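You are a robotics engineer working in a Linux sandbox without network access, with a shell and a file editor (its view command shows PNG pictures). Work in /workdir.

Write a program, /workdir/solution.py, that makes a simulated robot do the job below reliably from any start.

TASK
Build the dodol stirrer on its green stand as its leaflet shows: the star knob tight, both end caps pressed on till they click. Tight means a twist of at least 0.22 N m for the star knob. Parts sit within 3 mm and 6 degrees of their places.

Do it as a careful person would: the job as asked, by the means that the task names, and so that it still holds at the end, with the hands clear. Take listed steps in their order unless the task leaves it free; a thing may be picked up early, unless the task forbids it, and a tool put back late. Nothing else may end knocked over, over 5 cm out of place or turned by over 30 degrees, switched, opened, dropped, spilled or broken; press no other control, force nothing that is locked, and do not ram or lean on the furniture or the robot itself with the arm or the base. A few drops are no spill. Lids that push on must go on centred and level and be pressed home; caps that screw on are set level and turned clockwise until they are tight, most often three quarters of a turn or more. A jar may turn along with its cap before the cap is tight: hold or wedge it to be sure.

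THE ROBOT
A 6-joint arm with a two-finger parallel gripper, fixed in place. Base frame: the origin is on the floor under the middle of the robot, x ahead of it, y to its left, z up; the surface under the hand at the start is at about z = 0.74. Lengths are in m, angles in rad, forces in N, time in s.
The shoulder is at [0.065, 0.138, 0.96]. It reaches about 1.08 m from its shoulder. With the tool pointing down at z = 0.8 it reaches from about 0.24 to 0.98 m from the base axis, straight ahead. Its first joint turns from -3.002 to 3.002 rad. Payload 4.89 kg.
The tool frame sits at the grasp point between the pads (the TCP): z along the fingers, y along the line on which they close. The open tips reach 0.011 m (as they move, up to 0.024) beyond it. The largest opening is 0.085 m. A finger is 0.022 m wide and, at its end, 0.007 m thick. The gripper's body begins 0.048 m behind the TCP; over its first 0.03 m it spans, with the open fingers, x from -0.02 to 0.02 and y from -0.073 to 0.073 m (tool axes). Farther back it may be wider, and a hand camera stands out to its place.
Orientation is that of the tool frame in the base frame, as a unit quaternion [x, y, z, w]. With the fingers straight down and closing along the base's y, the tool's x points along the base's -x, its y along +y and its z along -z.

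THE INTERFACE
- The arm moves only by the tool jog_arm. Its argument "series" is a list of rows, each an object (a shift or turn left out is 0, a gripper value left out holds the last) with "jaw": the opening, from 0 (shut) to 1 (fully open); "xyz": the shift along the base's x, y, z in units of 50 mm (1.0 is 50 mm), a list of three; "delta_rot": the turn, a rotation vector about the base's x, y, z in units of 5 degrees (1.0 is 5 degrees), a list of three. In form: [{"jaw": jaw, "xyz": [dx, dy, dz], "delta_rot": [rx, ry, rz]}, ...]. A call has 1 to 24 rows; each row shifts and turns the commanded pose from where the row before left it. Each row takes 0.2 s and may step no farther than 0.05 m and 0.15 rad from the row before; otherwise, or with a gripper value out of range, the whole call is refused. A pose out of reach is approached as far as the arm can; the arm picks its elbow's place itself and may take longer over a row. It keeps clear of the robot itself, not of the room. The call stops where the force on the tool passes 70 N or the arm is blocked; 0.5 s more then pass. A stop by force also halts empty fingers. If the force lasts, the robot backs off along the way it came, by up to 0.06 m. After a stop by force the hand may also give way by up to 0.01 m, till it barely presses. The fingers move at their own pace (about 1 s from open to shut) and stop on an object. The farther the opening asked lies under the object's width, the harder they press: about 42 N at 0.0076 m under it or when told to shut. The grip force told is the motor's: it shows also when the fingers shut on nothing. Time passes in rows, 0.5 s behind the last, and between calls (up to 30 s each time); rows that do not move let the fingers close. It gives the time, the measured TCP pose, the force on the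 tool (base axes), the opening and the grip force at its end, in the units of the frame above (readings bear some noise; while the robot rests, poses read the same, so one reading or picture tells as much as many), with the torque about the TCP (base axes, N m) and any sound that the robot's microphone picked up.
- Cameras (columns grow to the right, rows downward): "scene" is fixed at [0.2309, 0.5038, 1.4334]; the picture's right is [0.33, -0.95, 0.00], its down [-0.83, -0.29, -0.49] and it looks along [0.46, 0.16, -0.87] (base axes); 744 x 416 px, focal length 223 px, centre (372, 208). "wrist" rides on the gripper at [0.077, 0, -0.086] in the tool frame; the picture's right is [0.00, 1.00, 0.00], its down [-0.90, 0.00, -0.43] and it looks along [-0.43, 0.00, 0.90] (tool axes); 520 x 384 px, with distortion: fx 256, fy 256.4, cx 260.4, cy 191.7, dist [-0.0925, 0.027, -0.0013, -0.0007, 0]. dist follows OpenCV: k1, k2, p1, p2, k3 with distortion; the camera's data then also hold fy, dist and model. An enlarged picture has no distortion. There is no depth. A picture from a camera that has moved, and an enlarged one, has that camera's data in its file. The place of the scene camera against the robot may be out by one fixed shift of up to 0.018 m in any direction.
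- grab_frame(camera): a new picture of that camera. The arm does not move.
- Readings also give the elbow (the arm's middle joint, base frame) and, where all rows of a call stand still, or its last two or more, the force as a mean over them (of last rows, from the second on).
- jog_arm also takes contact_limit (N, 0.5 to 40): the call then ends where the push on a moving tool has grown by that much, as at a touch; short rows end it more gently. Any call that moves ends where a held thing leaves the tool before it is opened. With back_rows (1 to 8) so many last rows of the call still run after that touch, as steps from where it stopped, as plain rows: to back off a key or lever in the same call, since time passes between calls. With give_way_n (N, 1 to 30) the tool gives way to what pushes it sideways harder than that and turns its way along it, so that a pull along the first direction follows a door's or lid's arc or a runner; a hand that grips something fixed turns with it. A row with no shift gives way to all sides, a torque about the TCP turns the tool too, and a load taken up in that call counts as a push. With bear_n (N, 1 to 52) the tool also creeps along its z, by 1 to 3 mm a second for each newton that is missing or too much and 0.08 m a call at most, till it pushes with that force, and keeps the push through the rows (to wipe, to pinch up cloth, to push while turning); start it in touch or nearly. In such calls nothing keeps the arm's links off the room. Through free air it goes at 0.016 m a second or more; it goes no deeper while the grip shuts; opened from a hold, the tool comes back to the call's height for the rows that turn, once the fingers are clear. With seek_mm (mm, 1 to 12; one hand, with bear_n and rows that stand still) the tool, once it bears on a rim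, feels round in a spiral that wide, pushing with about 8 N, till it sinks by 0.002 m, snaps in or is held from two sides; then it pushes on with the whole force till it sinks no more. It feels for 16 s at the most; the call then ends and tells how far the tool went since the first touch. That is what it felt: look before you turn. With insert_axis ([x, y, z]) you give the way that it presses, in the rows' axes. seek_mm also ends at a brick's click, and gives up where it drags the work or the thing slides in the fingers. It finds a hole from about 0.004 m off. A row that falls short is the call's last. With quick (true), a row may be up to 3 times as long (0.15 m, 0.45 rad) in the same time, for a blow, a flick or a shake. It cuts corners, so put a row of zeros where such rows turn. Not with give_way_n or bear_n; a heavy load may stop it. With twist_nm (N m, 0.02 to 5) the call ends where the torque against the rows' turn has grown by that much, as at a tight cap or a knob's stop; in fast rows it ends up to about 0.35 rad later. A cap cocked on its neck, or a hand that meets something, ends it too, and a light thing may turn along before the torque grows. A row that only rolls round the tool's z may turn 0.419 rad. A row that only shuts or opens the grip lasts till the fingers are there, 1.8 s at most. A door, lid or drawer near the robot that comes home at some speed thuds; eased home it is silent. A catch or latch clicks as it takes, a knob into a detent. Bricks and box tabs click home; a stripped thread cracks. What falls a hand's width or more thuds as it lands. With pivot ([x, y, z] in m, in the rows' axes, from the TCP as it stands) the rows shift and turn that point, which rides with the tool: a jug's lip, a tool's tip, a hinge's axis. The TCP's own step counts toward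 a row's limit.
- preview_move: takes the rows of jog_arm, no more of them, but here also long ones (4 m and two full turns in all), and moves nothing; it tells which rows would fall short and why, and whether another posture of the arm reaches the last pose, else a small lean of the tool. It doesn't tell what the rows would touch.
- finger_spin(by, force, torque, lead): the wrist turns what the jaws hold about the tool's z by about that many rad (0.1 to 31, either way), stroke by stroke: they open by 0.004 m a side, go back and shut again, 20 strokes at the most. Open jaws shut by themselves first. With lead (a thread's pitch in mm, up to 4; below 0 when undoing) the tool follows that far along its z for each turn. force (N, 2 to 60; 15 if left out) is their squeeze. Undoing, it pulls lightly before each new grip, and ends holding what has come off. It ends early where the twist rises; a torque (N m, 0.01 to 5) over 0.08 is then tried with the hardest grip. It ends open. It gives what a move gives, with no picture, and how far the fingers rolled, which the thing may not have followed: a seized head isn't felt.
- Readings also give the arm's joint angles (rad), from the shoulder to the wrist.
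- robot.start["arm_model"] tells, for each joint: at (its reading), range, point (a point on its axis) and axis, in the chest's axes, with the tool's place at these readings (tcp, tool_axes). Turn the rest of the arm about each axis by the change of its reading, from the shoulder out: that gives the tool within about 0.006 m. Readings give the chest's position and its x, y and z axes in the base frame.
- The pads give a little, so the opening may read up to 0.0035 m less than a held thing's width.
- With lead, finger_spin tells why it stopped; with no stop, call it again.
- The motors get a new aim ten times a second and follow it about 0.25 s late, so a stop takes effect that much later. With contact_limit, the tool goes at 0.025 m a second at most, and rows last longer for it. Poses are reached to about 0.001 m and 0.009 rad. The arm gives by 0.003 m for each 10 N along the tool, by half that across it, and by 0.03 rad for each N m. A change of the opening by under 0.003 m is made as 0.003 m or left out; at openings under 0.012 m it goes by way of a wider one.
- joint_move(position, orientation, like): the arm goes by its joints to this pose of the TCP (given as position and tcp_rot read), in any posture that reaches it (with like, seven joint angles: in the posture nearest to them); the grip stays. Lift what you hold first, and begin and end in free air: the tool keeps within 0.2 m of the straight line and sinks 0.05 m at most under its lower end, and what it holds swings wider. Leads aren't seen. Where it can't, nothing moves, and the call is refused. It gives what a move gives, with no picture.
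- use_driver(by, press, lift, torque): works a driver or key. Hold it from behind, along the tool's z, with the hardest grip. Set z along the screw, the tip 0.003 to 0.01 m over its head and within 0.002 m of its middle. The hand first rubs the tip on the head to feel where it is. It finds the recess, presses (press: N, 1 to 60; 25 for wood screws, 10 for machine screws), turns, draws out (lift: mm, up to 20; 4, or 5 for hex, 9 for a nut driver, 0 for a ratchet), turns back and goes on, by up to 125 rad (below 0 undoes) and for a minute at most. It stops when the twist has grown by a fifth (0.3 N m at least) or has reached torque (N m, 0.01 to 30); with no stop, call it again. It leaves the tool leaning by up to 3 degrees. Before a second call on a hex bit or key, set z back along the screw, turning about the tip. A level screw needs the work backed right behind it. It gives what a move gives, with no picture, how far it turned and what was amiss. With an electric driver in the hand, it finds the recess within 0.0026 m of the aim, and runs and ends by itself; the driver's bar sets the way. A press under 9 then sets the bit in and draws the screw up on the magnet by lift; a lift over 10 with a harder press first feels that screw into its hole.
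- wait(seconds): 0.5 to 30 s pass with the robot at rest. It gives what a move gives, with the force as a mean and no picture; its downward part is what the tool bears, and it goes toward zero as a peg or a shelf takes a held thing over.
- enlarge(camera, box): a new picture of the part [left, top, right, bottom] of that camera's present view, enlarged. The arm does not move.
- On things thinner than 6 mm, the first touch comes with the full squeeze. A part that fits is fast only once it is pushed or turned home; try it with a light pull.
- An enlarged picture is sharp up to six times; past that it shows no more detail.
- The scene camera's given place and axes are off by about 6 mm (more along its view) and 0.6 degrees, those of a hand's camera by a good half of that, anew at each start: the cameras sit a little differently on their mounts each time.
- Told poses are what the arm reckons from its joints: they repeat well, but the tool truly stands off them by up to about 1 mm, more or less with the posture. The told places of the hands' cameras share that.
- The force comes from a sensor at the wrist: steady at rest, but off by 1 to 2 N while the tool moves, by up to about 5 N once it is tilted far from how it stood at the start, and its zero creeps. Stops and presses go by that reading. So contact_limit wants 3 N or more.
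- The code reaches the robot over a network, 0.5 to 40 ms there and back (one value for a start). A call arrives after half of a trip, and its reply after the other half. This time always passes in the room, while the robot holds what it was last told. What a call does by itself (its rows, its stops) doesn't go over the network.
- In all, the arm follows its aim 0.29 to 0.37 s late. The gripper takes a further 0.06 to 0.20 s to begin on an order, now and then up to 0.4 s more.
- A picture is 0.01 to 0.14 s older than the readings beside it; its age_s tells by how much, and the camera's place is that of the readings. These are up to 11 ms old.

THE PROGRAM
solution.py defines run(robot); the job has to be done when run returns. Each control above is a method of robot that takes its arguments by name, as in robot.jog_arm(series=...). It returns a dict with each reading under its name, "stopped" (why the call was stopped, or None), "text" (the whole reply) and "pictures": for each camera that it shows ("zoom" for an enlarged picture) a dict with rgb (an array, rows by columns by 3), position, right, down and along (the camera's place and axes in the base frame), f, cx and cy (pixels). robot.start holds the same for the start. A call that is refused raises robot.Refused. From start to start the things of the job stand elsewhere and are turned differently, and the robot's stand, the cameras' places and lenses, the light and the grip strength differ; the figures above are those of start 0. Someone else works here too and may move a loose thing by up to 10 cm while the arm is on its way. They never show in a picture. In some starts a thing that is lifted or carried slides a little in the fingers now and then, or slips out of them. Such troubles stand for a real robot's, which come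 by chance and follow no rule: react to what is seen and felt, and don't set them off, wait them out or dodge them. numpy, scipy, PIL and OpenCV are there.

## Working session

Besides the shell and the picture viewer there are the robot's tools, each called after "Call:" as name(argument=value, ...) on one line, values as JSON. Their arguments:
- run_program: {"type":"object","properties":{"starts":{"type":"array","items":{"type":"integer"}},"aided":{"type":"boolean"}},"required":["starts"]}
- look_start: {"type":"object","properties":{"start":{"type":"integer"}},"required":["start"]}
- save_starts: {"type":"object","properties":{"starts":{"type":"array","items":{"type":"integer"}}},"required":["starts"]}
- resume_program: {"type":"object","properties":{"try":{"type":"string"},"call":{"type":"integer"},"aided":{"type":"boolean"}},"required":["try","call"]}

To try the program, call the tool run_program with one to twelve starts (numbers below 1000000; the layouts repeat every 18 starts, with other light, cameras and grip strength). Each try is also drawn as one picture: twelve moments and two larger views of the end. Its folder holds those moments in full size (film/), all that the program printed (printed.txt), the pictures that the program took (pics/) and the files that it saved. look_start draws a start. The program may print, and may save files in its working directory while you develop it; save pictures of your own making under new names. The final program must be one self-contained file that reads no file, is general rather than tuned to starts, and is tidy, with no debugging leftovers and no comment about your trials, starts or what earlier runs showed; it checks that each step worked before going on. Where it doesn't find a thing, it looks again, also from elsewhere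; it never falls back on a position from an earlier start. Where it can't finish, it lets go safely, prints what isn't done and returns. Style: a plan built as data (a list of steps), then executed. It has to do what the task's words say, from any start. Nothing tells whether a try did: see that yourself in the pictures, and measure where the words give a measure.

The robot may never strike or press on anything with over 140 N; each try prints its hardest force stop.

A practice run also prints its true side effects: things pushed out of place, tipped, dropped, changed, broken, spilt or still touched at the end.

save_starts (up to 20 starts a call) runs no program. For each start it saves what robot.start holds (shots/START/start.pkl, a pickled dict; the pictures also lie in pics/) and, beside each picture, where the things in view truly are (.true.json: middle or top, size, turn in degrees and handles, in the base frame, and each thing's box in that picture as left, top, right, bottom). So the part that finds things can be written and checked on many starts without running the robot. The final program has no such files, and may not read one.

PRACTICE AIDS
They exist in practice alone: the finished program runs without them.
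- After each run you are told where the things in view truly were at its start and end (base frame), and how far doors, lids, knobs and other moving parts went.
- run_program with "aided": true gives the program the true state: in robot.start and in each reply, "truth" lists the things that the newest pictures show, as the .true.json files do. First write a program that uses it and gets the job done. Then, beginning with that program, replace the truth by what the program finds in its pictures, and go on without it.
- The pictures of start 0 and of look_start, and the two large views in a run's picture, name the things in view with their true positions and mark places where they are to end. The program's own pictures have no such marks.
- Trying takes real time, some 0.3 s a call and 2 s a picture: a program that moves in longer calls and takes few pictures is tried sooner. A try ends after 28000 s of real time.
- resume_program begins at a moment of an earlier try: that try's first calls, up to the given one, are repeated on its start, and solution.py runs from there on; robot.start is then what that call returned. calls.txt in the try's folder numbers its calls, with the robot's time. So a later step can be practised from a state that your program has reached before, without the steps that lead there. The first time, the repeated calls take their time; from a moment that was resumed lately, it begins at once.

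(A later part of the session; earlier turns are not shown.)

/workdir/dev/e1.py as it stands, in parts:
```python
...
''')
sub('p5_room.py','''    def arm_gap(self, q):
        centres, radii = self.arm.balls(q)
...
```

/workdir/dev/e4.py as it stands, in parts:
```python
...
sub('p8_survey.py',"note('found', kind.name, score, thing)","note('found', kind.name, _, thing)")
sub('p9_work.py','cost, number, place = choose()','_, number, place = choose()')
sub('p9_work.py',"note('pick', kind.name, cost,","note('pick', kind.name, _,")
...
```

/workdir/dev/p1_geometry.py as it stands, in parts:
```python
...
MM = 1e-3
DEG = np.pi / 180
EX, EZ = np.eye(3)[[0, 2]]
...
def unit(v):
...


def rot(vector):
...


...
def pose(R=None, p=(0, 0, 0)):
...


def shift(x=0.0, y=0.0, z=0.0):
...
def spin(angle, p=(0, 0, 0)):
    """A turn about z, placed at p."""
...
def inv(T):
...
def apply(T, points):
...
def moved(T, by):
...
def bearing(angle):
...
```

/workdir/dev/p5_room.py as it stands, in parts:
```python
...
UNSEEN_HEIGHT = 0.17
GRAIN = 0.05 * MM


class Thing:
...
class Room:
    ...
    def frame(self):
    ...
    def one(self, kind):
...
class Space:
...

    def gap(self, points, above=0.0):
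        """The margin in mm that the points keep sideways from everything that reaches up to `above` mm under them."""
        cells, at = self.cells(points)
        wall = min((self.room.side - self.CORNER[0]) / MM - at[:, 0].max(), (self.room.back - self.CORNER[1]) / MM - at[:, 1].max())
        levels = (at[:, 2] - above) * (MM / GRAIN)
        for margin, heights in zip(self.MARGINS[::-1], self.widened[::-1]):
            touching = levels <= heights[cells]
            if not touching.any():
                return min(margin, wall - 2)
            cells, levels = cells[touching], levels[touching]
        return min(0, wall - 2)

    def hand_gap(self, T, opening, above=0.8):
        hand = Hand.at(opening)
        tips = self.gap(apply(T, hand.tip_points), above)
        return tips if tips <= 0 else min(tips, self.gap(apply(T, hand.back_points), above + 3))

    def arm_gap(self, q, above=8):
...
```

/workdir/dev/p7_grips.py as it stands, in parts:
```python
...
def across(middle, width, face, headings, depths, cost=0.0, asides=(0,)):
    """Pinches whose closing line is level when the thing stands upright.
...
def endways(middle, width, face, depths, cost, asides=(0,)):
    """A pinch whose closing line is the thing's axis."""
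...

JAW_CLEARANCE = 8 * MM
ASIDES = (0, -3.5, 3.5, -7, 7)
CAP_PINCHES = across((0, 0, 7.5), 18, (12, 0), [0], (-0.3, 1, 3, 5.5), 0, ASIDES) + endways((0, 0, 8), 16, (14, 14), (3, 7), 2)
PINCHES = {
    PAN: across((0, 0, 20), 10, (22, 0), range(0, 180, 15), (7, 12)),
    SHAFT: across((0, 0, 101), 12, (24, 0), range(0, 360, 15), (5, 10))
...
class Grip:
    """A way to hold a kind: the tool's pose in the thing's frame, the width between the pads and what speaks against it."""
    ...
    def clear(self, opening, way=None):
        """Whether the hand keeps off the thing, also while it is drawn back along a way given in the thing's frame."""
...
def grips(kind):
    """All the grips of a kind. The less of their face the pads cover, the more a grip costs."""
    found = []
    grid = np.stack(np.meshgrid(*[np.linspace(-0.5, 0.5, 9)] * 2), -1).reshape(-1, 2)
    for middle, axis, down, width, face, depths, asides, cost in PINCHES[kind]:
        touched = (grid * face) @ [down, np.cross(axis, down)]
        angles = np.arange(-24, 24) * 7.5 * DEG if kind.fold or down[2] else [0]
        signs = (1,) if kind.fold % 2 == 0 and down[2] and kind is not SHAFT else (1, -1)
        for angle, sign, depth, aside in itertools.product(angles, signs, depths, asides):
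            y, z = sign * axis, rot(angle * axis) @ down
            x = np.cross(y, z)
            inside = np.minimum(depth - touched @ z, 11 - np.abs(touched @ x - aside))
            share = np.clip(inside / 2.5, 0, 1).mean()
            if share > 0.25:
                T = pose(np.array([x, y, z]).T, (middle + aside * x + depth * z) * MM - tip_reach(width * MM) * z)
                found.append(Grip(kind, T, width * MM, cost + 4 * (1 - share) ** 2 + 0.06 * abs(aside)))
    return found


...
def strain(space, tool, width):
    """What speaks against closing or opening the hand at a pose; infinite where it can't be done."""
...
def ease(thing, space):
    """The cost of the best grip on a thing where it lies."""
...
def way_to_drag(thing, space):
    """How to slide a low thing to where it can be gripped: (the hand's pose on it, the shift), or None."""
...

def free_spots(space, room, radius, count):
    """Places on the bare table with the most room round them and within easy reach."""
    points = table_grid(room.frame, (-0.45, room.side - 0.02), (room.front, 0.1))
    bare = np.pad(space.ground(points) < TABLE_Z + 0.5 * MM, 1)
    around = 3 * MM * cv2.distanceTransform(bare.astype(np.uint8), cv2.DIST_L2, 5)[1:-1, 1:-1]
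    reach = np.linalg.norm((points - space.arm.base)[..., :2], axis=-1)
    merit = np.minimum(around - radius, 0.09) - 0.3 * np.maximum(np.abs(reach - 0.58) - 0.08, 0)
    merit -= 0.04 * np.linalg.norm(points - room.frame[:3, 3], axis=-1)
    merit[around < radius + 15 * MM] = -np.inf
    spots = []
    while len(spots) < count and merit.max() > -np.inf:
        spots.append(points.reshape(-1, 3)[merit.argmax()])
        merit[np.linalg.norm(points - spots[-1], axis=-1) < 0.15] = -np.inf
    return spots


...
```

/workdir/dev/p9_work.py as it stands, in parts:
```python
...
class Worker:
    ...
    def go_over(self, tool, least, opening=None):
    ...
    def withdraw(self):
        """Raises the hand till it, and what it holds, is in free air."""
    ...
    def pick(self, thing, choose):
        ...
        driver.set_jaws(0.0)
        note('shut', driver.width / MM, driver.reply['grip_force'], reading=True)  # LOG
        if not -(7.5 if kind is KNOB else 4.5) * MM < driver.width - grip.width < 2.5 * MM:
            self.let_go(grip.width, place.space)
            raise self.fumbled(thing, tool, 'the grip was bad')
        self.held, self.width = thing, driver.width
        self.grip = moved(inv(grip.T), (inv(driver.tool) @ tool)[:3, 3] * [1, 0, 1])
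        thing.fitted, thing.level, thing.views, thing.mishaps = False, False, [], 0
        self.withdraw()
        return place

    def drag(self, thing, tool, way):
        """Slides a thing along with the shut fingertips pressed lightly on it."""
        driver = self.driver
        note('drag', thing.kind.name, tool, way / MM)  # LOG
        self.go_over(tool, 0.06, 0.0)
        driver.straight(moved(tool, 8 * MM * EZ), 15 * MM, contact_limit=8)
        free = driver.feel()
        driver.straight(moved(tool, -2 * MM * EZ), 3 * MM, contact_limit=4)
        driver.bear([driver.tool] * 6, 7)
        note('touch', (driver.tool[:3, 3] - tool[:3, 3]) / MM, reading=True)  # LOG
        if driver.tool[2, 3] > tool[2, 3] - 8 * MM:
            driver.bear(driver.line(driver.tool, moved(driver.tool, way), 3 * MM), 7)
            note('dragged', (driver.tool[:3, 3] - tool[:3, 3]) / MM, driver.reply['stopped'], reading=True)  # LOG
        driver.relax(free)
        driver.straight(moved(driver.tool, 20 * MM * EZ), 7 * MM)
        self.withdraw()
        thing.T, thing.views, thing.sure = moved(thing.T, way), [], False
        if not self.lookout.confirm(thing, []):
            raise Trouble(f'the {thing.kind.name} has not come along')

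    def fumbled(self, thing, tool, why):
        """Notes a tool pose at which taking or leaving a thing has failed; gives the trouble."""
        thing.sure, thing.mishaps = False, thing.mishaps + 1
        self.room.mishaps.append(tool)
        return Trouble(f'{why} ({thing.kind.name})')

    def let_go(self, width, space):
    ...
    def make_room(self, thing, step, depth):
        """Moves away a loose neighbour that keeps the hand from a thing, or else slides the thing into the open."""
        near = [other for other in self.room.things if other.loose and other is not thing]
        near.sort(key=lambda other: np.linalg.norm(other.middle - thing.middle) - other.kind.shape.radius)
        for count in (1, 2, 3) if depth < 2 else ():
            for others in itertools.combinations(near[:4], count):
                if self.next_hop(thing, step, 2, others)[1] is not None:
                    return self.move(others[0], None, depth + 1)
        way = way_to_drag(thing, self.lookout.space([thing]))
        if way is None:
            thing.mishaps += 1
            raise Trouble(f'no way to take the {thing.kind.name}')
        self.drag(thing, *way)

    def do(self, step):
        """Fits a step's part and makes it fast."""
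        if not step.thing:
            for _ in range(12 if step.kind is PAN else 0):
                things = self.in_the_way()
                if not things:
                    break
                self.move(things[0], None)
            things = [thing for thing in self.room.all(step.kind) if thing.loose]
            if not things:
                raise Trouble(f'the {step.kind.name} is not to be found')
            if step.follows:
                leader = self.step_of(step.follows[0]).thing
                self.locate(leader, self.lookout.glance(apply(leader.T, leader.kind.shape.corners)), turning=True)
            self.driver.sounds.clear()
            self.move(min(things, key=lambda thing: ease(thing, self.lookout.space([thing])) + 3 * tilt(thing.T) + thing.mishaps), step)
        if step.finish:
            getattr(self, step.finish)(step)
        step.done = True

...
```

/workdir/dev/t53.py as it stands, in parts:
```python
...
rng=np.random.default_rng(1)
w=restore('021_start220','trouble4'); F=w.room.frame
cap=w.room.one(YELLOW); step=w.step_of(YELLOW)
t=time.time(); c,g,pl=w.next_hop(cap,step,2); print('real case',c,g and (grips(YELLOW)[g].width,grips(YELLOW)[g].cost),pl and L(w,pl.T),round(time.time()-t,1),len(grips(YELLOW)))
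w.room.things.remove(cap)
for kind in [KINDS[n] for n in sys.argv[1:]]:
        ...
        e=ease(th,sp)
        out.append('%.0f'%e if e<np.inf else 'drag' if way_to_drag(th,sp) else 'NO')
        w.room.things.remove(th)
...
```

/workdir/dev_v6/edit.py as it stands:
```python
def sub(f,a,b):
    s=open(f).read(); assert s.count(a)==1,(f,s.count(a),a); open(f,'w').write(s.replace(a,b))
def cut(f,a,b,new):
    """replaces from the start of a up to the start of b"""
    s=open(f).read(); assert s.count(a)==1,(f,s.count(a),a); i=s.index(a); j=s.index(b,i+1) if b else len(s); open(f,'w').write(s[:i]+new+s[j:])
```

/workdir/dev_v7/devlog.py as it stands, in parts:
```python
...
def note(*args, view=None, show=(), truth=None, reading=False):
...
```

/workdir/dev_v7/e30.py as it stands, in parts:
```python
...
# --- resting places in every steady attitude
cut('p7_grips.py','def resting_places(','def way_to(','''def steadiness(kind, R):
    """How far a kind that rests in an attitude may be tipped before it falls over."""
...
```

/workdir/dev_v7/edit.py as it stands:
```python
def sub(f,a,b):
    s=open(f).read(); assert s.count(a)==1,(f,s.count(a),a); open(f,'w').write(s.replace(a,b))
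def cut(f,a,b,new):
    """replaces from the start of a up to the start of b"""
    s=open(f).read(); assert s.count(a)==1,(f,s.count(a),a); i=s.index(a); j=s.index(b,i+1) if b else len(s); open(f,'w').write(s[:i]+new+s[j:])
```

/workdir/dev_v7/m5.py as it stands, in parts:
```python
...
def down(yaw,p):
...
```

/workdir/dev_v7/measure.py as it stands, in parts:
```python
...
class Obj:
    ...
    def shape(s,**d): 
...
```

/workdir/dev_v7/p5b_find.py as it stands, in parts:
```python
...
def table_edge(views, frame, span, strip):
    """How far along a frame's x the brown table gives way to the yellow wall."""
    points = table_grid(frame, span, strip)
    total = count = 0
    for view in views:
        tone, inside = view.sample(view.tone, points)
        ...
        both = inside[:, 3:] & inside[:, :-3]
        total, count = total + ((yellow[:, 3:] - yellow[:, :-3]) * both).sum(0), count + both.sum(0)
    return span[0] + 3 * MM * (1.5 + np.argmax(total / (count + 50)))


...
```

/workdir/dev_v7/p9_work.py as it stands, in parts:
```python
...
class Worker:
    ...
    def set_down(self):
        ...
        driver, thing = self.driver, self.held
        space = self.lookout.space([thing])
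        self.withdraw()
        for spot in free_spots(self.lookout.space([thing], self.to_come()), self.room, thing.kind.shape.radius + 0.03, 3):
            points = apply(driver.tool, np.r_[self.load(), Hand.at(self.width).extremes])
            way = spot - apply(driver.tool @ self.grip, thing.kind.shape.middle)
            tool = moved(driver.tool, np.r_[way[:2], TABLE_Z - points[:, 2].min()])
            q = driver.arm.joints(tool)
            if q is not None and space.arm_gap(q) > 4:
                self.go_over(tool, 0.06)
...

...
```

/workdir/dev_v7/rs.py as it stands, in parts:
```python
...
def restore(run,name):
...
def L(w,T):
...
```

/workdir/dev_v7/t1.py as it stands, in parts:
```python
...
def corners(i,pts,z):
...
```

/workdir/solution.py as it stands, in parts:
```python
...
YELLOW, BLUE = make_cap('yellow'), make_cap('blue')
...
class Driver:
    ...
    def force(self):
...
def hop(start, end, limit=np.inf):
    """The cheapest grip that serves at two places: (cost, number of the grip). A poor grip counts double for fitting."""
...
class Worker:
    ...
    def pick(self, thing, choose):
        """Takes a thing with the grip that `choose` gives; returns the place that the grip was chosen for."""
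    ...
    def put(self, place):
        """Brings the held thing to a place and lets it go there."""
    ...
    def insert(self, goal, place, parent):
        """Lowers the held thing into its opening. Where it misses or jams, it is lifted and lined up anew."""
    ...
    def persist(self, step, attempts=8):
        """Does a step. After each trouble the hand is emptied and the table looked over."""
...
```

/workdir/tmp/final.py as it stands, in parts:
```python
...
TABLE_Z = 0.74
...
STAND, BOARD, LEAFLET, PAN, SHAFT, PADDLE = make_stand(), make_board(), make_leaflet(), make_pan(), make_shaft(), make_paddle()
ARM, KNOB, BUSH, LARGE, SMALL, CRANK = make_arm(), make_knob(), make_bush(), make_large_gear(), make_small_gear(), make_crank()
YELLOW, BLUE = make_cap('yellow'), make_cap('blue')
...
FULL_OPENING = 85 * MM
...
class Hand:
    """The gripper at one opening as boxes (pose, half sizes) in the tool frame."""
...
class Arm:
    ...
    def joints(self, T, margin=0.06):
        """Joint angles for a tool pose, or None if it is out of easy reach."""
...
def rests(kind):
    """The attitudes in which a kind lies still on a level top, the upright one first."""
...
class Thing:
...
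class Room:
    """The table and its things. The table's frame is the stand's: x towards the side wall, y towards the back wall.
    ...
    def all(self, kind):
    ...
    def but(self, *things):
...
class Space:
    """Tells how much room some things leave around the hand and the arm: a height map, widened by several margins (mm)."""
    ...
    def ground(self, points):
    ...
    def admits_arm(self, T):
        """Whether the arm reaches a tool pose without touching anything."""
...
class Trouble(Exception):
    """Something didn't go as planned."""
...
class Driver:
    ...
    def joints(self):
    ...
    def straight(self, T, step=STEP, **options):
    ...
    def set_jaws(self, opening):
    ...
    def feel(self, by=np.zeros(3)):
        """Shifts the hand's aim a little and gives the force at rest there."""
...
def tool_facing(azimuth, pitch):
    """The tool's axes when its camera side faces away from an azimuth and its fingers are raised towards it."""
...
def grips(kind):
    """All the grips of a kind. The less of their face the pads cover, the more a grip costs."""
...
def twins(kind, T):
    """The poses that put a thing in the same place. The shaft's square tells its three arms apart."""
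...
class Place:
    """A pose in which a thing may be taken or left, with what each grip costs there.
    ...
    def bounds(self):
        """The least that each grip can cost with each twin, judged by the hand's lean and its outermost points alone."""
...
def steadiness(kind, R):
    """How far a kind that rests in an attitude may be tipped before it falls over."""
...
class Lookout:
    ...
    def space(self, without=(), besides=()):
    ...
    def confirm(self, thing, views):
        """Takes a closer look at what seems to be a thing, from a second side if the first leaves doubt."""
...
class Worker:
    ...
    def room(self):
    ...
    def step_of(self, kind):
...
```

```bash
cd /workdir/dev; cat > e5.py <<'EOF'
from edit import *
sub('p5b_find.py','''    return span[0] + 3 * MM * (1.5 + np.argmax(total / (count + 50)))
''','''    rise = total / (count + 50)
    cells = np.arange(len(rise))
    peak = np.maximum(rise - 0.5 * rise.max(), 0) * (np.abs(cells - rise.argmax()) < 3)
    return span[0] + 3 * MM * (1.5 + np.average(cells, weights=peak))
''')
sub('p5_room.py','''    def gap(self, points, above=0.0):
        """The margin in mm that the points keep sideways from everything that reaches up to `above` mm under them."""
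        cells, at = self.cells(points)
        wall = min((self.room.side - self.CORNER[0]) / MM - at[:, 0].max(), (self.room.back - self.CORNER[1]) / MM - at[:, 1].max())
''','''    def gap(self, points, above=0.0, beyond=0.0):
        """The margin in mm that the points keep sideways from everything that reaches up to `above` mm under them.

        The side wall is taken to stand `beyond` mm from the table's edge.
        """
        cells, at = self.cells(points)
        wall = (np.subtract((self.room.side, self.room.back), self.CORNER) / MM + (beyond, 0) - at[:, :2].max(0)).min()
''')
sub('p5_room.py','''        tips = self.gap(apply(T, hand.tip_points), above)
        return tips if tips <= 0 else min(tips, self.gap(apply(T, hand.back_points), above + 3))
''','''        tips = self.gap(apply(T, hand.tip_points), above, WALL_GAP)
        return tips if tips <= 0 else min(tips, self.gap(apply(T, hand.back_points), above + 3, WALL_GAP / 2))
''')
sub('p5_room.py','GRAIN = 0.05 * MM\n','GRAIN = 0.05 * MM\nWALL_GAP = 10   # mm between the table and the side wall; only the hand goes into it\n')
sub('p7_grips.py','''JAW_CLEARANCE = 8 * MM
''','''def slantwise(middle, width, angle, face, depths, cost, asides):
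    """A pinch on two rims of a round thing, whose closing line makes an angle with its axis."""
    R = rot([0, angle * DEG, 0])
    return [(np.array(middle), R @ EZ, R @ EX, width, face, depths, asides, cost)]


JAW_CLEARANCE = 8 * MM
''')
sub('p7_grips.py','''CAP_PINCHES = across((0, 0, 7.5), 18, (12, 0), [0], (-0.3, 1, 3, 5.5), 0, ASIDES) + endways((0, 0, 8), 16, (14, 14), (3, 7), 2)
''','''CAP_PINCHES = (across((0, 0, 7.5), 18, (12, 0), [0], (-0.3, 1, 3, 5.5), 0, ASIDES) + endways((0, 0, 8), 16, (14, 14), (3, 7), 2, ASIDES)
               + slantwise((-0.5, 0, 7.7), 21.7, 30, (6, 0), (2, 4.5), 8, ASIDES)
               + slantwise((-0.2, 0, 7.3), 22.4, 60, (4, 0), (2, 4.5), 8, ASIDES))
''')
sub('p7_grips.py',"signs = (1,) if kind.fold % 2 == 0 and down[2] and kind is not SHAFT else (1, -1)","signs = (1,) if kind.fold % 2 == 0 and not axis[2] and kind is not SHAFT else (1, -1)")
EOF
python e5.py; cat > t54.py <<'EOF'
from rs import *
import os
for a in (30,60):
    R=rot([0,a*DEG,0]); c=YELLOW.shape.corners/MM; d=c@(R@EZ); print(a,np.ptp(d),(c[d.argmax()]+c[d.argmin()])/2,(c[d.argmax()]-c[d.argmin()])@(R@EX))
out=[]
for d in sorted(glob.glob('/workdir/runs/02[01]_*')):
    name=sorted(os.path.basename(f)[:-4] for f in glob.glob(d+'/dbg/stock*.pkl'))[0]
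    w=restore(os.path.basename(d),name); v=w.views[:9]
    out.append((round(table_edge(v,w.room.frame,(0.42,0.75),(-0.42,0.3))/MM,1),round(table_edge(v,w.room.frame@spin(np.pi/2),(0.22,0.5),(-0.5,-0.28))/MM,1)))
print([tuple(map(float,o)) for o in out])
EOF
python t54.py; sed -i "s/F=w.room.frame$/F=w.room.frame; w.room.side=0.5762/" t53.py; timeout 400 python t53.py 'yellow end cap' 'brass bush' 'star knob' 'small gear' paddle crank
```

```text
30 21.709996299037243 [-0.7  0.   7.8] 6.402816622064794
60 22.40544456622768 [-0.15  0.    7.25] -3.807368354874356
[(575.0, 349.4), (577.2, 350.6), (574.9, 349.1), (574.6, 349.7), (575.1, 349.3), (575.4, 349.8), (575.1, 349.9), (575.4, 349.6), (575.5, 348.9), (575.1, 348.1), (575.4, 349.5), (575.5, 349.5)]
real case inf None None 0.8 2794
yellow end cap ['NO', 'NO', 'NO', 'NO', 'NO', 'NO', 'NO', 'NO', 'NO', 'NO', 'NO', 'NO']
brass bush ['NO', 'drag', '2', 'drag', 'NO', 'NO', 'NO', 'NO', 'NO', '1', '1', '2']
star knob ['3', 'drag', 'drag', 'drag', 'drag', 'drag', 'drag', 'drag', 'drag', '3', '3', '1']
small gear ['drag', '2', '4', 'drag', '2', '5', 'drag', 'drag', 'drag', '2', '2', '2']
paddle ['4', '3', '5', '7', '6', '4', '4', '1', '2', 'NO', '5', 'NO']
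crank ['6', '3', 'NO', 'drag', 'drag', 'drag', 'NO', '5', 'NO', '4', '2', 'NO']
```

```bash
cd /workdir/dev; sed -i 's/^WALL_GAP = 10 /WALL_GAP = 11 /' p5_room.py; sed -i "s/side=0.5762/side=0.5752/" t53.py; cat > t55.py <<'EOF'
from rs import *
from collections import Counter
w=restore('021_start220','trouble4'); F=w.room.frame; w.room.side=0.5752
cap=w.room.one(YELLOW); print(apply(inv(F),cap.middle)/MM, apply(inv(F)@cap.T,YELLOW.shape.corners)[:,0].max()/MM)
for T in (cap.T,F@shift(0.5773,0.04,0)):
    cap.T=T
    sp=w.lookout.space([cap]); pl=Place(YELLOW,T,sp); rows=[]
    for n,g in enumerate(grips(YELLOW)):
        for t in np.flatnonzero(np.isfinite(pl.bounds[n])):
            tool=pl.twins[t]@g.T; h=Hand.at(g.width+4*MM); A=inv(F)@tool
            tx=apply(A,h.tip_points)[:,0].max()/MM
            if tx>587: continue
            bx=apply(A,h.back_points)[:,0].max()/MM
            q=sp.arm.joints(tool); hi=sp.arm.joints(moved(tool,0.09*EZ))
            rows.append((round(max(tx-583.2,bx-577.7),1),round(tx,1),round(bx,1),round(g.width/MM),round(np.arccos(-tool[2,2])/DEG),round(float(apply(A,h.tip_points)[:,2].min()/MM),1),None if q is None or hi is None else round(min(sp.arm_gap(q),sp.arm_gap(hi))),g.fits,round(g.cost,1)))
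    rows.sort(key=lambda r:r[0]); print(len(rows))
    for r in rows[:10]: print('  ',*r)
EOF
python t55.py
```

```text
[573.38105653  37.60683271   8.94509219] 584.0429211370548
128
   2.9 586.1 567.0 22 60 1.5 None True 8.6
   3.4 586.6 567.0 22 61 0.3 7 True 8.8
   9.2 585.0 586.9 22 23 1.6 -29 True 8.4
   11.3 586.6 589.0 22 23 1.6 -27 True 8.5
   20.7 581.8 598.4 22 15 2.4 -52 True 8.6
   22.6 583.4 600.3 22 15 2.4 -50 True 8.6
   24.0 585.1 601.7 22 15 3.3 -54 True 8.4
   24.7 585.7 602.4 22 15 0.9 -55 True 8.2
   25.9 586.7 603.6 22 15 3.3 -53 True 8.4
   28.9 583.6 606.6 22 12 1.4 -64 True 8.7
107
   0.4 583.6 572.3 18 30 0.7 -3 True 1.8
   0.9 584.1 564.7 18 60 1.2 12 True 2.3
   2.1 585.3 565.8 18 60 0.6 12 True 1.3
   2.5 585.7 572.0 18 38 1.2 12 True 1.7
   2.6 585.8 567.9 18 52 1.8 12 True 2.1
   2.7 585.9 566.4 18 60 4.3 12 True 2.5
   3.4 586.6 575.3 18 30 2.4 -6 True 1.6
   3.6 586.8 568.9 18 52 1.0 12 True 1.3
   3.8 580.8 581.5 18 23 1.0 -26 True 2.2
   4.2 585.7 581.9 18 38 1.2 12 True 1.7
```

```bash
cd /workdir/dev; cat > e6.py <<'EOF'
from edit import *
cut('p7_grips.py','def slantwise(','JAW_CLEARANCE = 8','')
cut('p7_grips.py','CAP_PINCHES = (across','PINCHES = {\n','''CAP_PINCHES = across((0, 0, 7.5), 18, (12, 0), [0], (-0.3, 1, 3, 5.5), 0, ASIDES) + endways((0, 0, 8), 16, (14, 14), (3, 7), 2)
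''')
sub('p7_grips.py',"and not axis[2] and kind","and down[2] and kind")
sub('p7_grips.py','def free_spots(','''def way_to_pull(thing, space):
    """How to draw a thing off the side wall, the fingers closing along it: (the hand's pose, the thing's width, the shift), or None."""
    frame, wall = space.room.frame, space.room.side + WALL_GAP * MM
    cloud = apply(thing.T, thing.kind.shape.cloud())
    points, best = apply(inv(frame), cloud), (np.inf, None)
    for lean, roll in itertools.product((45, 52, 60, 67), (0, 180)) if points[:, 0].max() > wall - 0.025 else ():
        R = tool_facing(0, lean * DEG) @ spin(roll * DEG)[:3, :3]
        width, inwards = np.ptp(points[:, 1]), -frame[:3, 0]
        if width + JAW_CLEARANCE > FULL_OPENING:
            break
        tips, flanks = Hand.at(width).tip_points @ R.T, points[[points[:, 1].argmin(), points[:, 1].argmax()]]
        reach, floor = min(wall, flanks[:, 0].max() + 15 * MM), max(flanks[:, 2].min() - 8 * MM, 1.5 * MM)
        T = frame @ pose(R, (reach - tips[:, 0].max(), flanks[:, 1].mean(), floor - tips[:, 2].min()))
        if Grip(thing.kind, inv(thing.T) @ T, width, 0).clear(width + JAW_CLEARANCE, thing.T[2, :3]):
            for length in (0.03, 0.045, 0.06):
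                way = length * inwards
                if all(space.gap(cloud + share * way, -1.5) >= 1 for share in (0.6, 1)):
                    cost = sum(strain(space, moved(T, by), width) for by in (6 * MM * inwards, way))
                    cost += ease(Thing(thing.kind, moved(thing.T, way)), space) if cost < best[0] else 0
                    best = min(best, (cost, (T, width, way)), key=lambda option: option[0])
    return best[1]


def free_spots(''')
cut('p9_work.py','''        self.withdraw()
        thing.T, thing.views, thing.sure = moved(thing.T, way)''','    def fumbled','''        self.withdraw()
        self.look_after(thing, way)

    def pull(self, thing, tool, width, way):
        """Reaches past a thing as far as the wall allows, pinches it and draws it into the open."""
        driver, inwards = self.driver, unit(way)
        note('pull', thing.kind.name, tool, width / MM, way / MM)  # LOG
        before = moved(tool, 6 * MM * inwards)
        self.go_over(before, 0.06, width + JAW_CLEARANCE)
        if driver.straight(before, 5 * MM, contact_limit=8) and driver.tool[2, 3] > before[2, 3] + 3 * MM:
            raise self.fumbled(thing, before, 'the fingers did not get down')
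        driver.feel()
        if driver.straight(tool, 1.5 * MM, contact_limit=3):
            driver.straight(moved(driver.tool, 1.5 * MM * inwards))
        driver.set_jaws(0.0)
        note('shut', driver.width / MM, (driver.tool[:3, 3] - tool[:3, 3]) / MM, reading=True)  # LOG
        driver.straight(moved(driver.tool, way + MM * EZ), 5 * MM, contact_limit=12)
        self.let_go(width, self.lookout.space([thing]))
        self.look_after(thing, way)

    def look_after(self, thing, way):
        """Looks whether a thing that was slid along a way has got there."""
        thing.T, thing.views, thing.sure = moved(thing.T, way), [], False
        if not self.lookout.confirm(thing, []):
            raise Trouble(f'the {thing.kind.name} has not come along')

''')
cut('p9_work.py','        way = way_to_drag(thing, self.lookout','    def do(self','''        space = self.lookout.space([thing])
        for plan, slide in ((way_to_pull, self.pull), (way_to_drag, self.drag)):
            if way := plan(thing, space):
                return slide(thing, *way)
        thing.mishaps += 1
        raise Trouble(f'no way to take the {thing.kind.name}')

''')
EOF
python e6.py; diff p7_grips.py ../dev_v7/p7_grips.py | grep -c '^[<>]'; sed -i "s/else 'drag' if/else 'pull' if way_to_pull(th,sp) else 'drag' if/; s/^w.room.things.remove(cap)/x=way_to_pull(cap,w.lookout.space([cap])); print(x and (L(w,x[0]),x[1],x[2])); w.room.things.remove(cap)/" t53.py; timeout 500 python t53.py 'yellow end cap' 'brass bush' 'star knob' 'small gear' paddle crank
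```

```text
31
real case inf None None 0.3 858
('<560.9 38.3 26.8 h0.0 t135.0>', np.float64(0.0225393001905837), array([-0.04244906,  0.04240374, -0.        ]))
yellow end cap ['pull', 'pull', 'pull', 'pull', 'pull', 'pull', 'pull', 'pull', 'pull', 'pull', 'pull', 'pull']
brass bush ['pull', 'pull', '2', 'pull', 'pull', 'pull', 'pull', 'pull', 'pull', '1', '1', '2']
star knob ['3', 'pull', 'pull', 'pull', 'pull', 'pull', 'pull', 'pull', 'pull', '3', '3', '1']
small gear ['pull', '2', '4', 'pull', '2', '5', 'pull', 'pull', 'pull', '2', '2', '2']
paddle ['4', '3', '5', '7', '6', '4', '4', '1', '2', 'pull', '5', 'pull']
crank ['7', '3', 'pull', 'drag', 'drag', 'drag', 'NO', '5', 'NO', '4', '2', 'NO']
```

```bash
cd /workdir/dev; cat > res1.py <<'EOF'
import sys
sys.path.insert(0, '/workdir/dev')
from rs import *
import p8_survey, p9_work


def run(robot):
    w = restore('021_start220', 'trouble4')
    d = w.driver
    d.robot, d.reply, w.lookout.ready, w.room.side = robot, robot.start, True, 0.5752
    def note(*a, **k):
        if a[0] in ('pull', 'shut', 'pick', 'TROUBLE', 'confirm', 'verify', 'press', '   now'):
            print(round(d.reply['time_s']), *[L(w, x.T) if isinstance(x, Thing) else L(w, x) if getattr(x, 'shape', 0) == (4, 4) else np.round(x, 1) if isinstance(x, (float, np.ndarray)) else x for x in a], d.force.round(0) if k.get('reading') else '')
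    p8_survey.note = p9_work.note = note
    for step in w.plan[-2:]:
        w.persist(step, 3)
    print('done')
EOF
cp res1.py /workdir/solution.py
```

```text
(no output)
```

Call:
resume_program(try="021_start220", call=555)

```text
start 220: the program ran to its end; ended at 999 s after 105 calls; force stops 0; side effects: none; picture: runs/023_start220/film.png
truly, at the start (base frame, m): stirrer pan middle [0.24, 0.769, 0.776], turned -147.0 degrees; paddle shaft middle [0.859, 0.433, 0.821], turned 65.0 degrees; stirrer paddle middle [0.589, 0.637, 0.756], turned 53.0 degrees; stirrer paddle middle [0.462, 0.567, 0.765], turned -165.0 degrees; stirrer paddle middle [0.725, 0.548, 0.782], turned -45.0 degrees; gear arm middle [0.306, 0.439, 0.786], turned 143.0 degrees; brass bush middle [0.449, 0.417, 0.751], turned 163.0 degrees; large gear middle [0.41, 0.23, 0.751], turned -117.0 degrees; small gear middle [0.678, 0.308, 0.777], turned -2.0 degrees; crank middle [0.71, 0.189, 0.768], turned -78.0 degrees; star knob middle [0.615, 0.519, 0.753], turned -139.0 degrees; yellow end cap middle [0.811, 0.27, 0.748], turned -59.0 degrees; blue end cap middle [0.552, 0.359, 0.756], turned 80.0 degrees
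truly, at the end (base frame, m): stirrer pan middle [0.456, 0.647, 0.786], turned 135.0 degrees; paddle shaft middle [0.466, 0.636, 0.828], turned -46.0 degrees; stirrer paddle middle [0.41, 0.635, 0.789], turned 14.0 degrees; gear arm middle [0.511, 0.591, 0.891], turned -45.0 degrees; large gear middle [0.456, 0.647, 0.881], turned 44.0 degrees; small gear middle [0.498, 0.604, 0.899], turned -31.0 degrees; crank middle [0.485, 0.581, 0.938], turned -121.0 degrees; star knob middle [0.556, 0.547, 0.872], turned 103.0 degrees; yellow end cap middle [0.456, 0.647, 0.9], turned -171.0 degrees; blue end cap middle [0.498, 0.604, 0.936], turned 84.0 degrees; stirrer leaflet middle [0.611, 0.823, 0.873], turned -45.0 degrees; stirrer parts board middle [0.686, 0.389, 0.769], turned -45.0 degrees
828 pull yellow end cap <560.9 38.3 26.8 h0.0 t135.0> 22.5 [-42.4  42.4  -0. ] 
844 shut 22.0 [ 0.1 -0.1  0.5] [2. 1. 1.]
856 confirm yellow end cap 1.0 1.0 
862    now <508.0 41.4 8.9 h52.3 t89.6> 
862 pick yellow end cap 11.6 w 18.0 slant 120.0 to <-94.6 -203.1 8.8 h-105.0 t89.6> False 
865    now <508.4 41.6 8.9 h51.4 t89.6> 
866    now <508.9 41.8 8.9 h49.5 t89.6> 
870 shut 16.8 44.1 [1. 1. 2.]
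890    now <-94.7 -203.6 8.9 h-107.0 t89.6> 
890 pick yellow end cap 5.8 w 18.0 slant 22.5 to <0.3 -1.7 152.0 h0.0 t0.0> True 
895    now <-95.3 -203.5 8.8 h-104.6 t89.6> 
896    now <-95.5 -203.5 8.9 h-106.5 t89.6> 
900 shut 18.0 43.7 [3. 2. 3.]
944 verify yellow end cap 0.9 0 
951 press 18 [ 1.1  0.6 -1.7] [] [-0. -1. 15.]
953 press 27 [ 1.2  0.7 -2.8] ['snap'] [-2. -2. 25.]
959 pick blue end cap 0.9 w 18.0 slant 0.0 to <61.3 -0.2 188.0 h0.0 t0.0> True 
962    now <270.6 -136.5 8.0 h46.8 t0.0> 
964    now <270.6 -136.4 8.0 h46.7 t0.0> 
968 shut 17.6 43.3 [ 0. -1.  1.]
986 verify blue end cap 0.9 0 
993 press 18 [ 0.7  0.1 -3. ] ['snap'] [-0. -2. 15.]
done
```

```bash
cd /workdir/dev; python build.py; cat > t56.py <<'EOF'
"""things that have rolled until they met something: is there a way?"""
from rs import *
rng=np.random.default_rng(int(sys.argv[2]))
w=restore(sys.argv[1],'end'); F=w.room.frame; w.room.side=0.5752; w.held=None
for kind in (YELLOW,BUSH,KNOB):
    step=w.step_of(kind); k0=w.plan.index(step)
    keep=[t for t in w.room.things if t.kind in (STAND,BOARD,LEAFLET) or any(s.thing is t for s in w.plan[:k0])]
    room=Room(w.room.stand,keep); room.side,room.back,room.unseen_height=w.room.side,w.room.back,0
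    sp=Space(room,keep,w.driver.arm); low=Space(room,[t for t in keep if t.kind in (STAND,BOARD,LEAFLET)])
    out=[];n=0
    while n<30:
        R=spin(rng.uniform(0,6.28))[:3,:3]@max(rests(kind)[1:],key=lambda R:steadiness(kind,R)*(R[2,2]>-0.9)+0.01*(abs(R[2,2])<0.9))
        pts=kind.shape.corners@R.T; p=np.array([rng.uniform(-0.3,0.55),rng.uniform(-0.33,0.1),-pts[:,2].min()])
        cloud=lambda p: apply(F@pose(R,p),kind.shape.cloud())
        free=lambda p: low.ground(cloud(p)).max()<TABLE_Z+1e-4
        if not free(p): continue
        way=bearing(rng.uniform(0,6.28))*2*MM
        for k in range(50):
            if not free(p+way) or p[0]>0.56: break
            p=p+way
        else: continue
        n+=1; th=Thing(kind,F@pose(R,p))
        r='ok' if ease(th,sp)<np.inf else 'pull' if way_to_pull(th,sp) else 'drag' if way_to_drag(th,sp) else 'NO'
        out.append(r if r!='NO' else 'NO(%d,%d)'%(p[0]/MM,p[1]/MM))
    print(kind.name,{r:out.count(r) for r in ('ok','pull','drag')},[o for o in out if 'NO' in o],flush=True)
EOF
(timeout 550 python t56.py 021_start227 1 > /tmp/a.txt 2>&1 &); timeout 550 python t56.py 021_start218 2; sleep 8; cat /tmp/a.txt
```

```text
yellow end cap {'ok': 15, 'pull': 1, 'drag': 2} ['NO(560,82)', 'NO(-13,-101)', 'NO(-103,-28)', 'NO(-5,-109)', 'NO(-103,12)', 'NO(-107,17)', 'NO(-117,9)', 'NO(-114,3)', 'NO(518,82)', 'NO(12,-110)', 'NO(561,18)', 'NO(-116,-41)']
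brass bush {'ok': 25, 'pull': 1, 'drag': 1} ['NO(-116,4)', 'NO(31,-109)', 'NO(-5,-126)']
star knob {'ok': 24, 'pull': 1, 'drag': 1} ['NO(21,-107)', 'NO(-35,-134)', 'NO(560,9)', 'NO(10,-119)']
yellow end cap {'ok': 17, 'pull': 4, 'drag': 2} ['NO(-20,-104)', 'NO(-132,114)', 'NO(11,-114)', 'NO(-110,53)', 'NO(-10,-109)', 'NO(198,51)', 'NO(481,80)']
```

```bash
cd /workdir/dev; cat > e7.py <<'EOF'
from edit import *
cut('p7_grips.py','def way_to_pull(','def free_spots(','''def low_pinches(thing, frame):
    """Poses in which the fingers, low and leaning along a frame's x, have a thing between their tips: (cost, pose, width)."""
    points = apply(inv(frame) @ thing.T, thing.kind.shape.cloud(1.5 * MM))
    flanks = np.array([points[np.abs(points[:, 1] - end) < 0.5 * MM].mean(0) for end in (points[:, 1].min(), points[:, 1].max())])
    width, floor = np.ptp(points[:, 1]), max(flanks[:, 2].min() - 8 * MM, points[:, 2].min() + 1.5 * MM)
    if width + JAW_CLEARANCE < FULL_OPENING:
        for lean, roll, past in itertools.product((45, 52, 60, 67), (0, 180), (15, 11, 8, 6)):
            R = tool_facing(0, lean * DEG) @ spin(roll * DEG)[:3, :3]
            tips = Hand.at(width).tip_points @ R.T
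            place = flanks[:, 0].max() + past * MM - tips[:, 0].max(), flanks[:, 1].mean(), floor - tips[:, 2].min()
            yield 40 / past + 0.15 * np.ptp(flanks[:, 0]) / MM, frame @ pose(R, place), width


def way_to_pull(thing, space):
    """How to draw a thing off a wall or from under the pan's rim: (the hand's pose at it, its width, the shift), or None."""
    room, cloud, options = space.room, apply(thing.T, thing.kind.shape.cloud()), []
    pans = [pan for pan in room.all(PAN) if pan is not thing]
    below = Space(room, room.but(thing, *pans), space.arm)
    for azimuth, length in itertools.product(range(0, 360, 15), (0.035, 0.06)):
        frame = room.frame @ spin(azimuth * DEG)
        way = -length * frame[:3, 0]
        on_table = apply(inv(room.frame), thing.middle + way)[1] > room.front
        if on_table and space.gap(cloud + way, -1.5) >= 1 and below.gap(cloud + way / 2, -1.5, WALL_GAP) >= 1:
            for cost, T, width in low_pinches(thing, frame):
                for around, by in ((below, 4 * MM * unit(way)), (below, way / 2), (space, way)):
                    cost += strain(around, moved(T, by), width) / 2 if cost < np.inf else 0
                options.append((cost, T, width, way))
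    best, ease_after = (np.inf, None), functools.cache(lambda way: ease(Thing(thing.kind, moved(thing.T, way)), space))
    for cost, T, width, way in sorted(options, key=lambda option: option[0]):
        passes = lambda other: Grip(other.kind, inv(other.T) @ T, width, 0).clear(width + JAW_CLEARANCE, unit(way) @ other.T[:3, :3])
        if cost + 1 < best[0] and space.admits_arm(T) and all(map(passes, [thing, *pans])):
            best = min(best, (cost + ease_after(tuple(way)) / 2, (T, width, way)), key=lambda option: option[0])
    return best[1]


''')
cut('p9_work.py','    def pull(self','    def look_after','''    def pull(self, thing, tool, width, way):
        """Reaches in round a thing, no further than to a light touch, pinches it and draws it into the open."""
        driver, before = self.driver, moved(tool, way)
        note('pull', thing.kind.name, tool, width / MM, way / MM)  # LOG
        self.go_over(before, 0.06, width + JAW_CLEARANCE)
        if driver.straight(before, 5 * MM, contact_limit=8):
            raise self.fumbled(thing, before, 'the fingers did not get down')
        driver.feel()
        if driver.straight(tool, 2.5 * MM, contact_limit=4):
            driver.straight(moved(driver.tool, 1.5 * MM * unit(way)))
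        driver.set_jaws(0.0)
        note('shut', driver.width / MM, (driver.tool[:3, 3] - tool[:3, 3]) / MM, reading=True)  # LOG
        driver.straight(moved(before, MM * EZ), 5 * MM)
        self.let_go(width, self.lookout.space([thing]))
        self.look_after(thing, way)

''')
EOF
python e7.py
sed -i "s/r='ok' if ease/t0=time.time(); r='ok' if ease/; s/        out.append(r if/        slow=max(globals().get('slow',0),time.time()-t0); out.append(r if/; s/flush=True)/round(slow),'s',flush=True)/" t56.py
(timeout 560 python t56.py 021_start227 1 > /tmp/a.txt 2>&1 &); timeout 560 python t56.py 021_start218 2; sleep 15; cat /tmp/a.txt
```

```text
yellow end cap {'ok': 15, 'pull': 11, 'drag': 1} ['NO(560,82)', 'NO(518,82)', 'NO(561,18)'] 4 s
brass bush {'ok': 25, 'pull': 5, 'drag': 0} [] 4 s
star knob {'ok': 24, 'pull': 5, 'drag': 0} ['NO(560,9)'] 4 s
yellow end cap {'ok': 17, 'pull': 8, 'drag': 2} ['NO(-132,114)', 'NO(198,51)', 'NO(481,80)'] 5 s
star knob {'ok': 22, 'pull': 5, 'drag': 2} ['NO(0,-125)']
```

```bash
cd /workdir/dev; python - <<'EOF'
s=open('res1.py').read()
s=s.replace("""    for step in w.plan[-2:]:
        w.persist(step, 3)
""","""    w.persist(w.plan[-2], 3)
    cap, F = w.room.one(BLUE), w.room.frame
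    sp = w.lookout.space([cap])
    goal = Place(BLUE, F @ shift(0.0, -0.17, 0), sp)
    start = lambda: Place(BLUE, cap.T, sp)
    w.put(w.pick(cap, lambda: (*hop(start(), goal), goal)))
    frame = F @ spin(np.pi / 2)
    c, T, width = min(((strain(sp, T, wd) + c + 9 * abs(-T[2, 2] - 0.5), T, wd) for c, T, wd in low_pinches(cap, frame)), key=lambda o: o[0])
    print('push', c, L(w, T))
    w.go_over(T, 0.06, width + 8 * MM); d.straight(T, 5 * MM, contact_limit=8); d.set_jaws(0)
    print(d.straight(moved(T, 0.061 * F[:3, 1] + 0.5 * MM * EZ), 2.5 * MM, contact_limit=5), L(w, d.tool))
    d.set_jaws(width + 8 * MM); d.straight(T, 5 * MM); w.withdraw()
    w.persist(w.plan[-1], 4)
""").replace("'press', '   now'","'found'")
open('res2.py','w').write(s)
EOF
cp res2.py /workdir/solution.py
```

```text
(no output)
```

Call:
resume_program(try="021_start220", call=555)

```text
start 220: the program ran to its end; ended at 1147 s after 238 calls; force stops 0; side effects: none; picture: runs/024_start220/film.png
truly, at the start (base frame, m): stirrer pan middle [0.24, 0.769, 0.776], turned -147.0 degrees; paddle shaft middle [0.859, 0.433, 0.821], turned 65.0 degrees; stirrer paddle middle [0.589, 0.637, 0.756], turned 53.0 degrees; stirrer paddle middle [0.462, 0.567, 0.765], turned -165.0 degrees; stirrer paddle middle [0.725, 0.548, 0.782], turned -45.0 degrees; gear arm middle [0.306, 0.439, 0.786], turned 143.0 degrees; brass bush middle [0.449, 0.417, 0.751], turned 163.0 degrees; large gear middle [0.41, 0.23, 0.751], turned -117.0 degrees; small gear middle [0.678, 0.308, 0.777], turned -2.0 degrees; crank middle [0.71, 0.189, 0.768], turned -78.0 degrees; star knob middle [0.615, 0.519, 0.753], turned -139.0 degrees; yellow end cap middle [0.811, 0.27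, 0.748], turned -59.0 degrees; blue end cap middle [0.552, 0.359, 0.756], turned 80.0 degrees
truly, at the end (base frame, m): stirrer pan middle [0.456, 0.647, 0.786], turned 135.0 degrees; paddle shaft middle [0.466, 0.636, 0.828], turned -46.0 degrees; stirrer paddle middle [0.41, 0.635, 0.789], turned 14.0 degrees; gear arm middle [0.511, 0.591, 0.891], turned -45.0 degrees; large gear middle [0.456, 0.647, 0.881], turned 44.0 degrees; small gear middle [0.498, 0.604, 0.899], turned -30.0 degrees; crank middle [0.484, 0.582, 0.938], turned -120.0 degrees; star knob middle [0.556, 0.547, 0.872], turned 103.0 degrees; yellow end cap middle [0.456, 0.647, 0.9], turned -130.0 degrees; blue end cap middle [0.498, 0.604, 0.936], turned 96.0 degrees; stirrer leaflet middle [0.611, 0.823, 0.873], turned -45.0 degrees; stirrer parts board middle [0.686, 0.389, 0.769], turned -45.0 degrees
828 pull yellow end cap <559.2 38.3 26.8 h0.0 t135.0> 22.7 [-42.4  42.4  -0. ] 
847 shut 0.0 [-2.1  6.6  6.9] [-4.  8. 10.]
848 TROUBLE yellow end cap Trouble('a part slipped in the fingers')  
863 pull yellow end cap <559.2 38.3 26.8 h0.0 t135.0> 22.7 [-42.4  42.4  -0. ] 
883 shut 16.0 [-0.8 -1.3  0.6] [2. 1. 1.]
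895 confirm yellow end cap 1.0 0.3 
903 pull yellow end cap <510.7 33.0 26.8 h60.0 t135.0> 22.3 [-33.8  -9.1  -0. ] 
916 shut 22.0 [-0.8  0.1 -0.9] [ 1. -0. -1.]
925 confirm yellow end cap 1.0 1.0 
934 pick yellow end cap 14.6 w 16.0 slant 90.0 to <91.6 -196.9 8.8 h90.0 t89.6> False 
946 shut 16.0 43.9 [ 1. -0.  1.]
962 pick yellow end cap 5.7 w 18.0 slant 22.5 to <0.3 -1.7 152.0 h0.0 t0.0> True 
966 pick yellow end cap 5.7 w 18.0 slant 22.5 to <0.3 -1.7 152.0 h0.0 t0.0> True 
972 shut 17.6 43.6 [-1. -0.  0.]
993 verify yellow end cap 0.9 0 
1008 pick blue end cap 0.3 w 18.0 slant 0.0 to <0.0 -170.0 0.0 h0.0 t0.0> False 
1017 shut 17.6 44.3 [ 0. -1.  1.]
push 4.437271658249621 <-0.3 -181.8 25.5 h90.0 t128.0>
None <-1.7 -121.4 26.7 h89.9 t127.9>
1053 pick blue end cap 0.9 w 18.0 slant 0.0 to <61.3 -0.2 188.0 h0.0 t0.0> True 
1056 TROUBLE blue end cap Trouble('the blue end cap is not where it was seen')  
1075 confirm blue end cap -0.2 0.0 
1075 found blue end cap 0.7 <-2.2 -109.9 -1.5 h49.1 t1.6> 
1078 confirm blue end cap 0.7 0.8 
1078 pull blue end cap <-1.9 -120.8 27.2 h90.0 t135.0> 18.1 [-42.4 -42.4  -0. ] 
1095 shut 17.6 [-0.6  0.4 -1.4] [ 0. -0. -1.]
1105 confirm blue end cap 0.9 0.9 
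1105 pick blue end cap 0.9 w 18.0 slant 0.0 to <61.3 -0.2 188.0 h0.0 t0.0> True 
1115 shut 17.6 43.2 [0. 0. 1.]
1133 verify blue end cap 0.9 0 
done
```

```bash
cd /workdir/dev; cat > e8.py <<'EOF'
from edit import *
sub('p7_grips.py',"(0, 180), (15, 11, 8, 6)):","(0, 180), (10, 7, 4, 2)):")
sub('p7_grips.py',"yield 40 / past + 0.15","yield 40 / (past + 4) + 0.15")
sub('p7_grips.py',"((below, 4 * MM * unit(way)), (below, way / 2), (space, way)):\n                    cost += strain(around, moved(T, by), width)","((below, 0), (below, 0.5), (space, 1)):\n                    cost += strain(around, moved(T, share * way), width)")
sub('p7_grips.py',"for around, by in ((below, 0)","for around, share in ((below, 0)")
sub('p9_work.py',"        if driver.straight(tool, 2.5 * MM, contact_limit=4):\n","        if driver.straight(moved(tool, -7 * MM * unit(way)), 2 * MM, contact_limit=4):\n            note('shut', 'touched', (driver.tool[:3, 3] - tool[:3, 3]) @ unit(way) / MM, reading=True)  # LOG\n")
sub('p9_work.py',"driver.straight(moved(driver.tool, 1.5 * MM * unit(way)))","driver.straight(moved(driver.tool, 2 * MM * unit(way)))")
EOF
python e8.py; sed -i 's/for step in w.plan\[-2:\]:/for step in w.plan[-2:-1]:/; s/, .press., .   now.//' res1.py; cp res1.py /workdir/solution.py
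```

```text
(no output)
```

Call:
resume_program(try="021_start220", call=555)

```text
start 220: the program ran to its end; ended at 958 s after 74 calls; force stops 0; side effects: none; picture: runs/025_start220/film.png
truly, at the start (base frame, m): stirrer pan middle [0.24, 0.769, 0.776], turned -147.0 degrees; paddle shaft middle [0.859, 0.433, 0.821], turned 65.0 degrees; stirrer paddle middle [0.589, 0.637, 0.756], turned 53.0 degrees; stirrer paddle middle [0.462, 0.567, 0.765], turned -165.0 degrees; stirrer paddle middle [0.725, 0.548, 0.782], turned -45.0 degrees; gear arm middle [0.306, 0.439, 0.786], turned 143.0 degrees; brass bush middle [0.449, 0.417, 0.751], turned 163.0 degrees; large gear middle [0.41, 0.23, 0.751], turned -117.0 degrees; small gear middle [0.678, 0.308, 0.777], turned -2.0 degrees; crank middle [0.71, 0.189, 0.768], turned -78.0 degrees; star knob middle [0.615, 0.519, 0.753], turned -139.0 degrees; yellow end cap middle [0.811, 0.27, 0.748], turned -59.0 degrees; blue end cap middle [0.552, 0.359, 0.756], turned 80.0 degrees
truly, at the end (base frame, m): stirrer pan middle [0.456, 0.647, 0.786], turned 135.0 degrees; paddle shaft middle [0.466, 0.636, 0.828], turned -46.0 degrees; stirrer paddle middle [0.41, 0.635, 0.789], turned 14.0 degrees; gear arm middle [0.511, 0.591, 0.891], turned -45.0 degrees; large gear middle [0.456, 0.647, 0.881], turned 45.0 degrees; small gear middle [0.498, 0.604, 0.899], turned -30.0 degrees; crank middle [0.484, 0.581, 0.937], turned -120.0 degrees; star knob middle [0.556, 0.547, 0.872], turned 103.0 degrees; yellow end cap middle [0.456, 0.647, 0.9], turned -163.0 degrees; stirrer leaflet middle [0.611, 0.823, 0.873], turned -45.0 degrees; stirrer parts board middle [0.686, 0.389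, 0.769], turned -45.0 degrees
828 pull yellow end cap <555.2 38.3 26.8 h0.0 t135.0> 22.7 [-42.4  42.4  -0. ] 
849 shut 22.0 [ 4.  -4.9 -0.1] [1. 2. 1.]
861 confirm yellow end cap 1.0 1.0 
866 pick yellow end cap 11.5 w 18.0 slant 120.0 to <-94.6 -203.1 8.8 h-105.0 t89.6> False 
876 shut 16.8 43.7 [1. 0. 2.]
896 pick yellow end cap 5.8 w 18.0 slant 22.5 to <0.3 -1.7 152.0 h0.0 t0.0> True 
905 shut 18.0 43.6 [3. 3. 2.]
943 verify yellow end cap 0.9 0 
done
```

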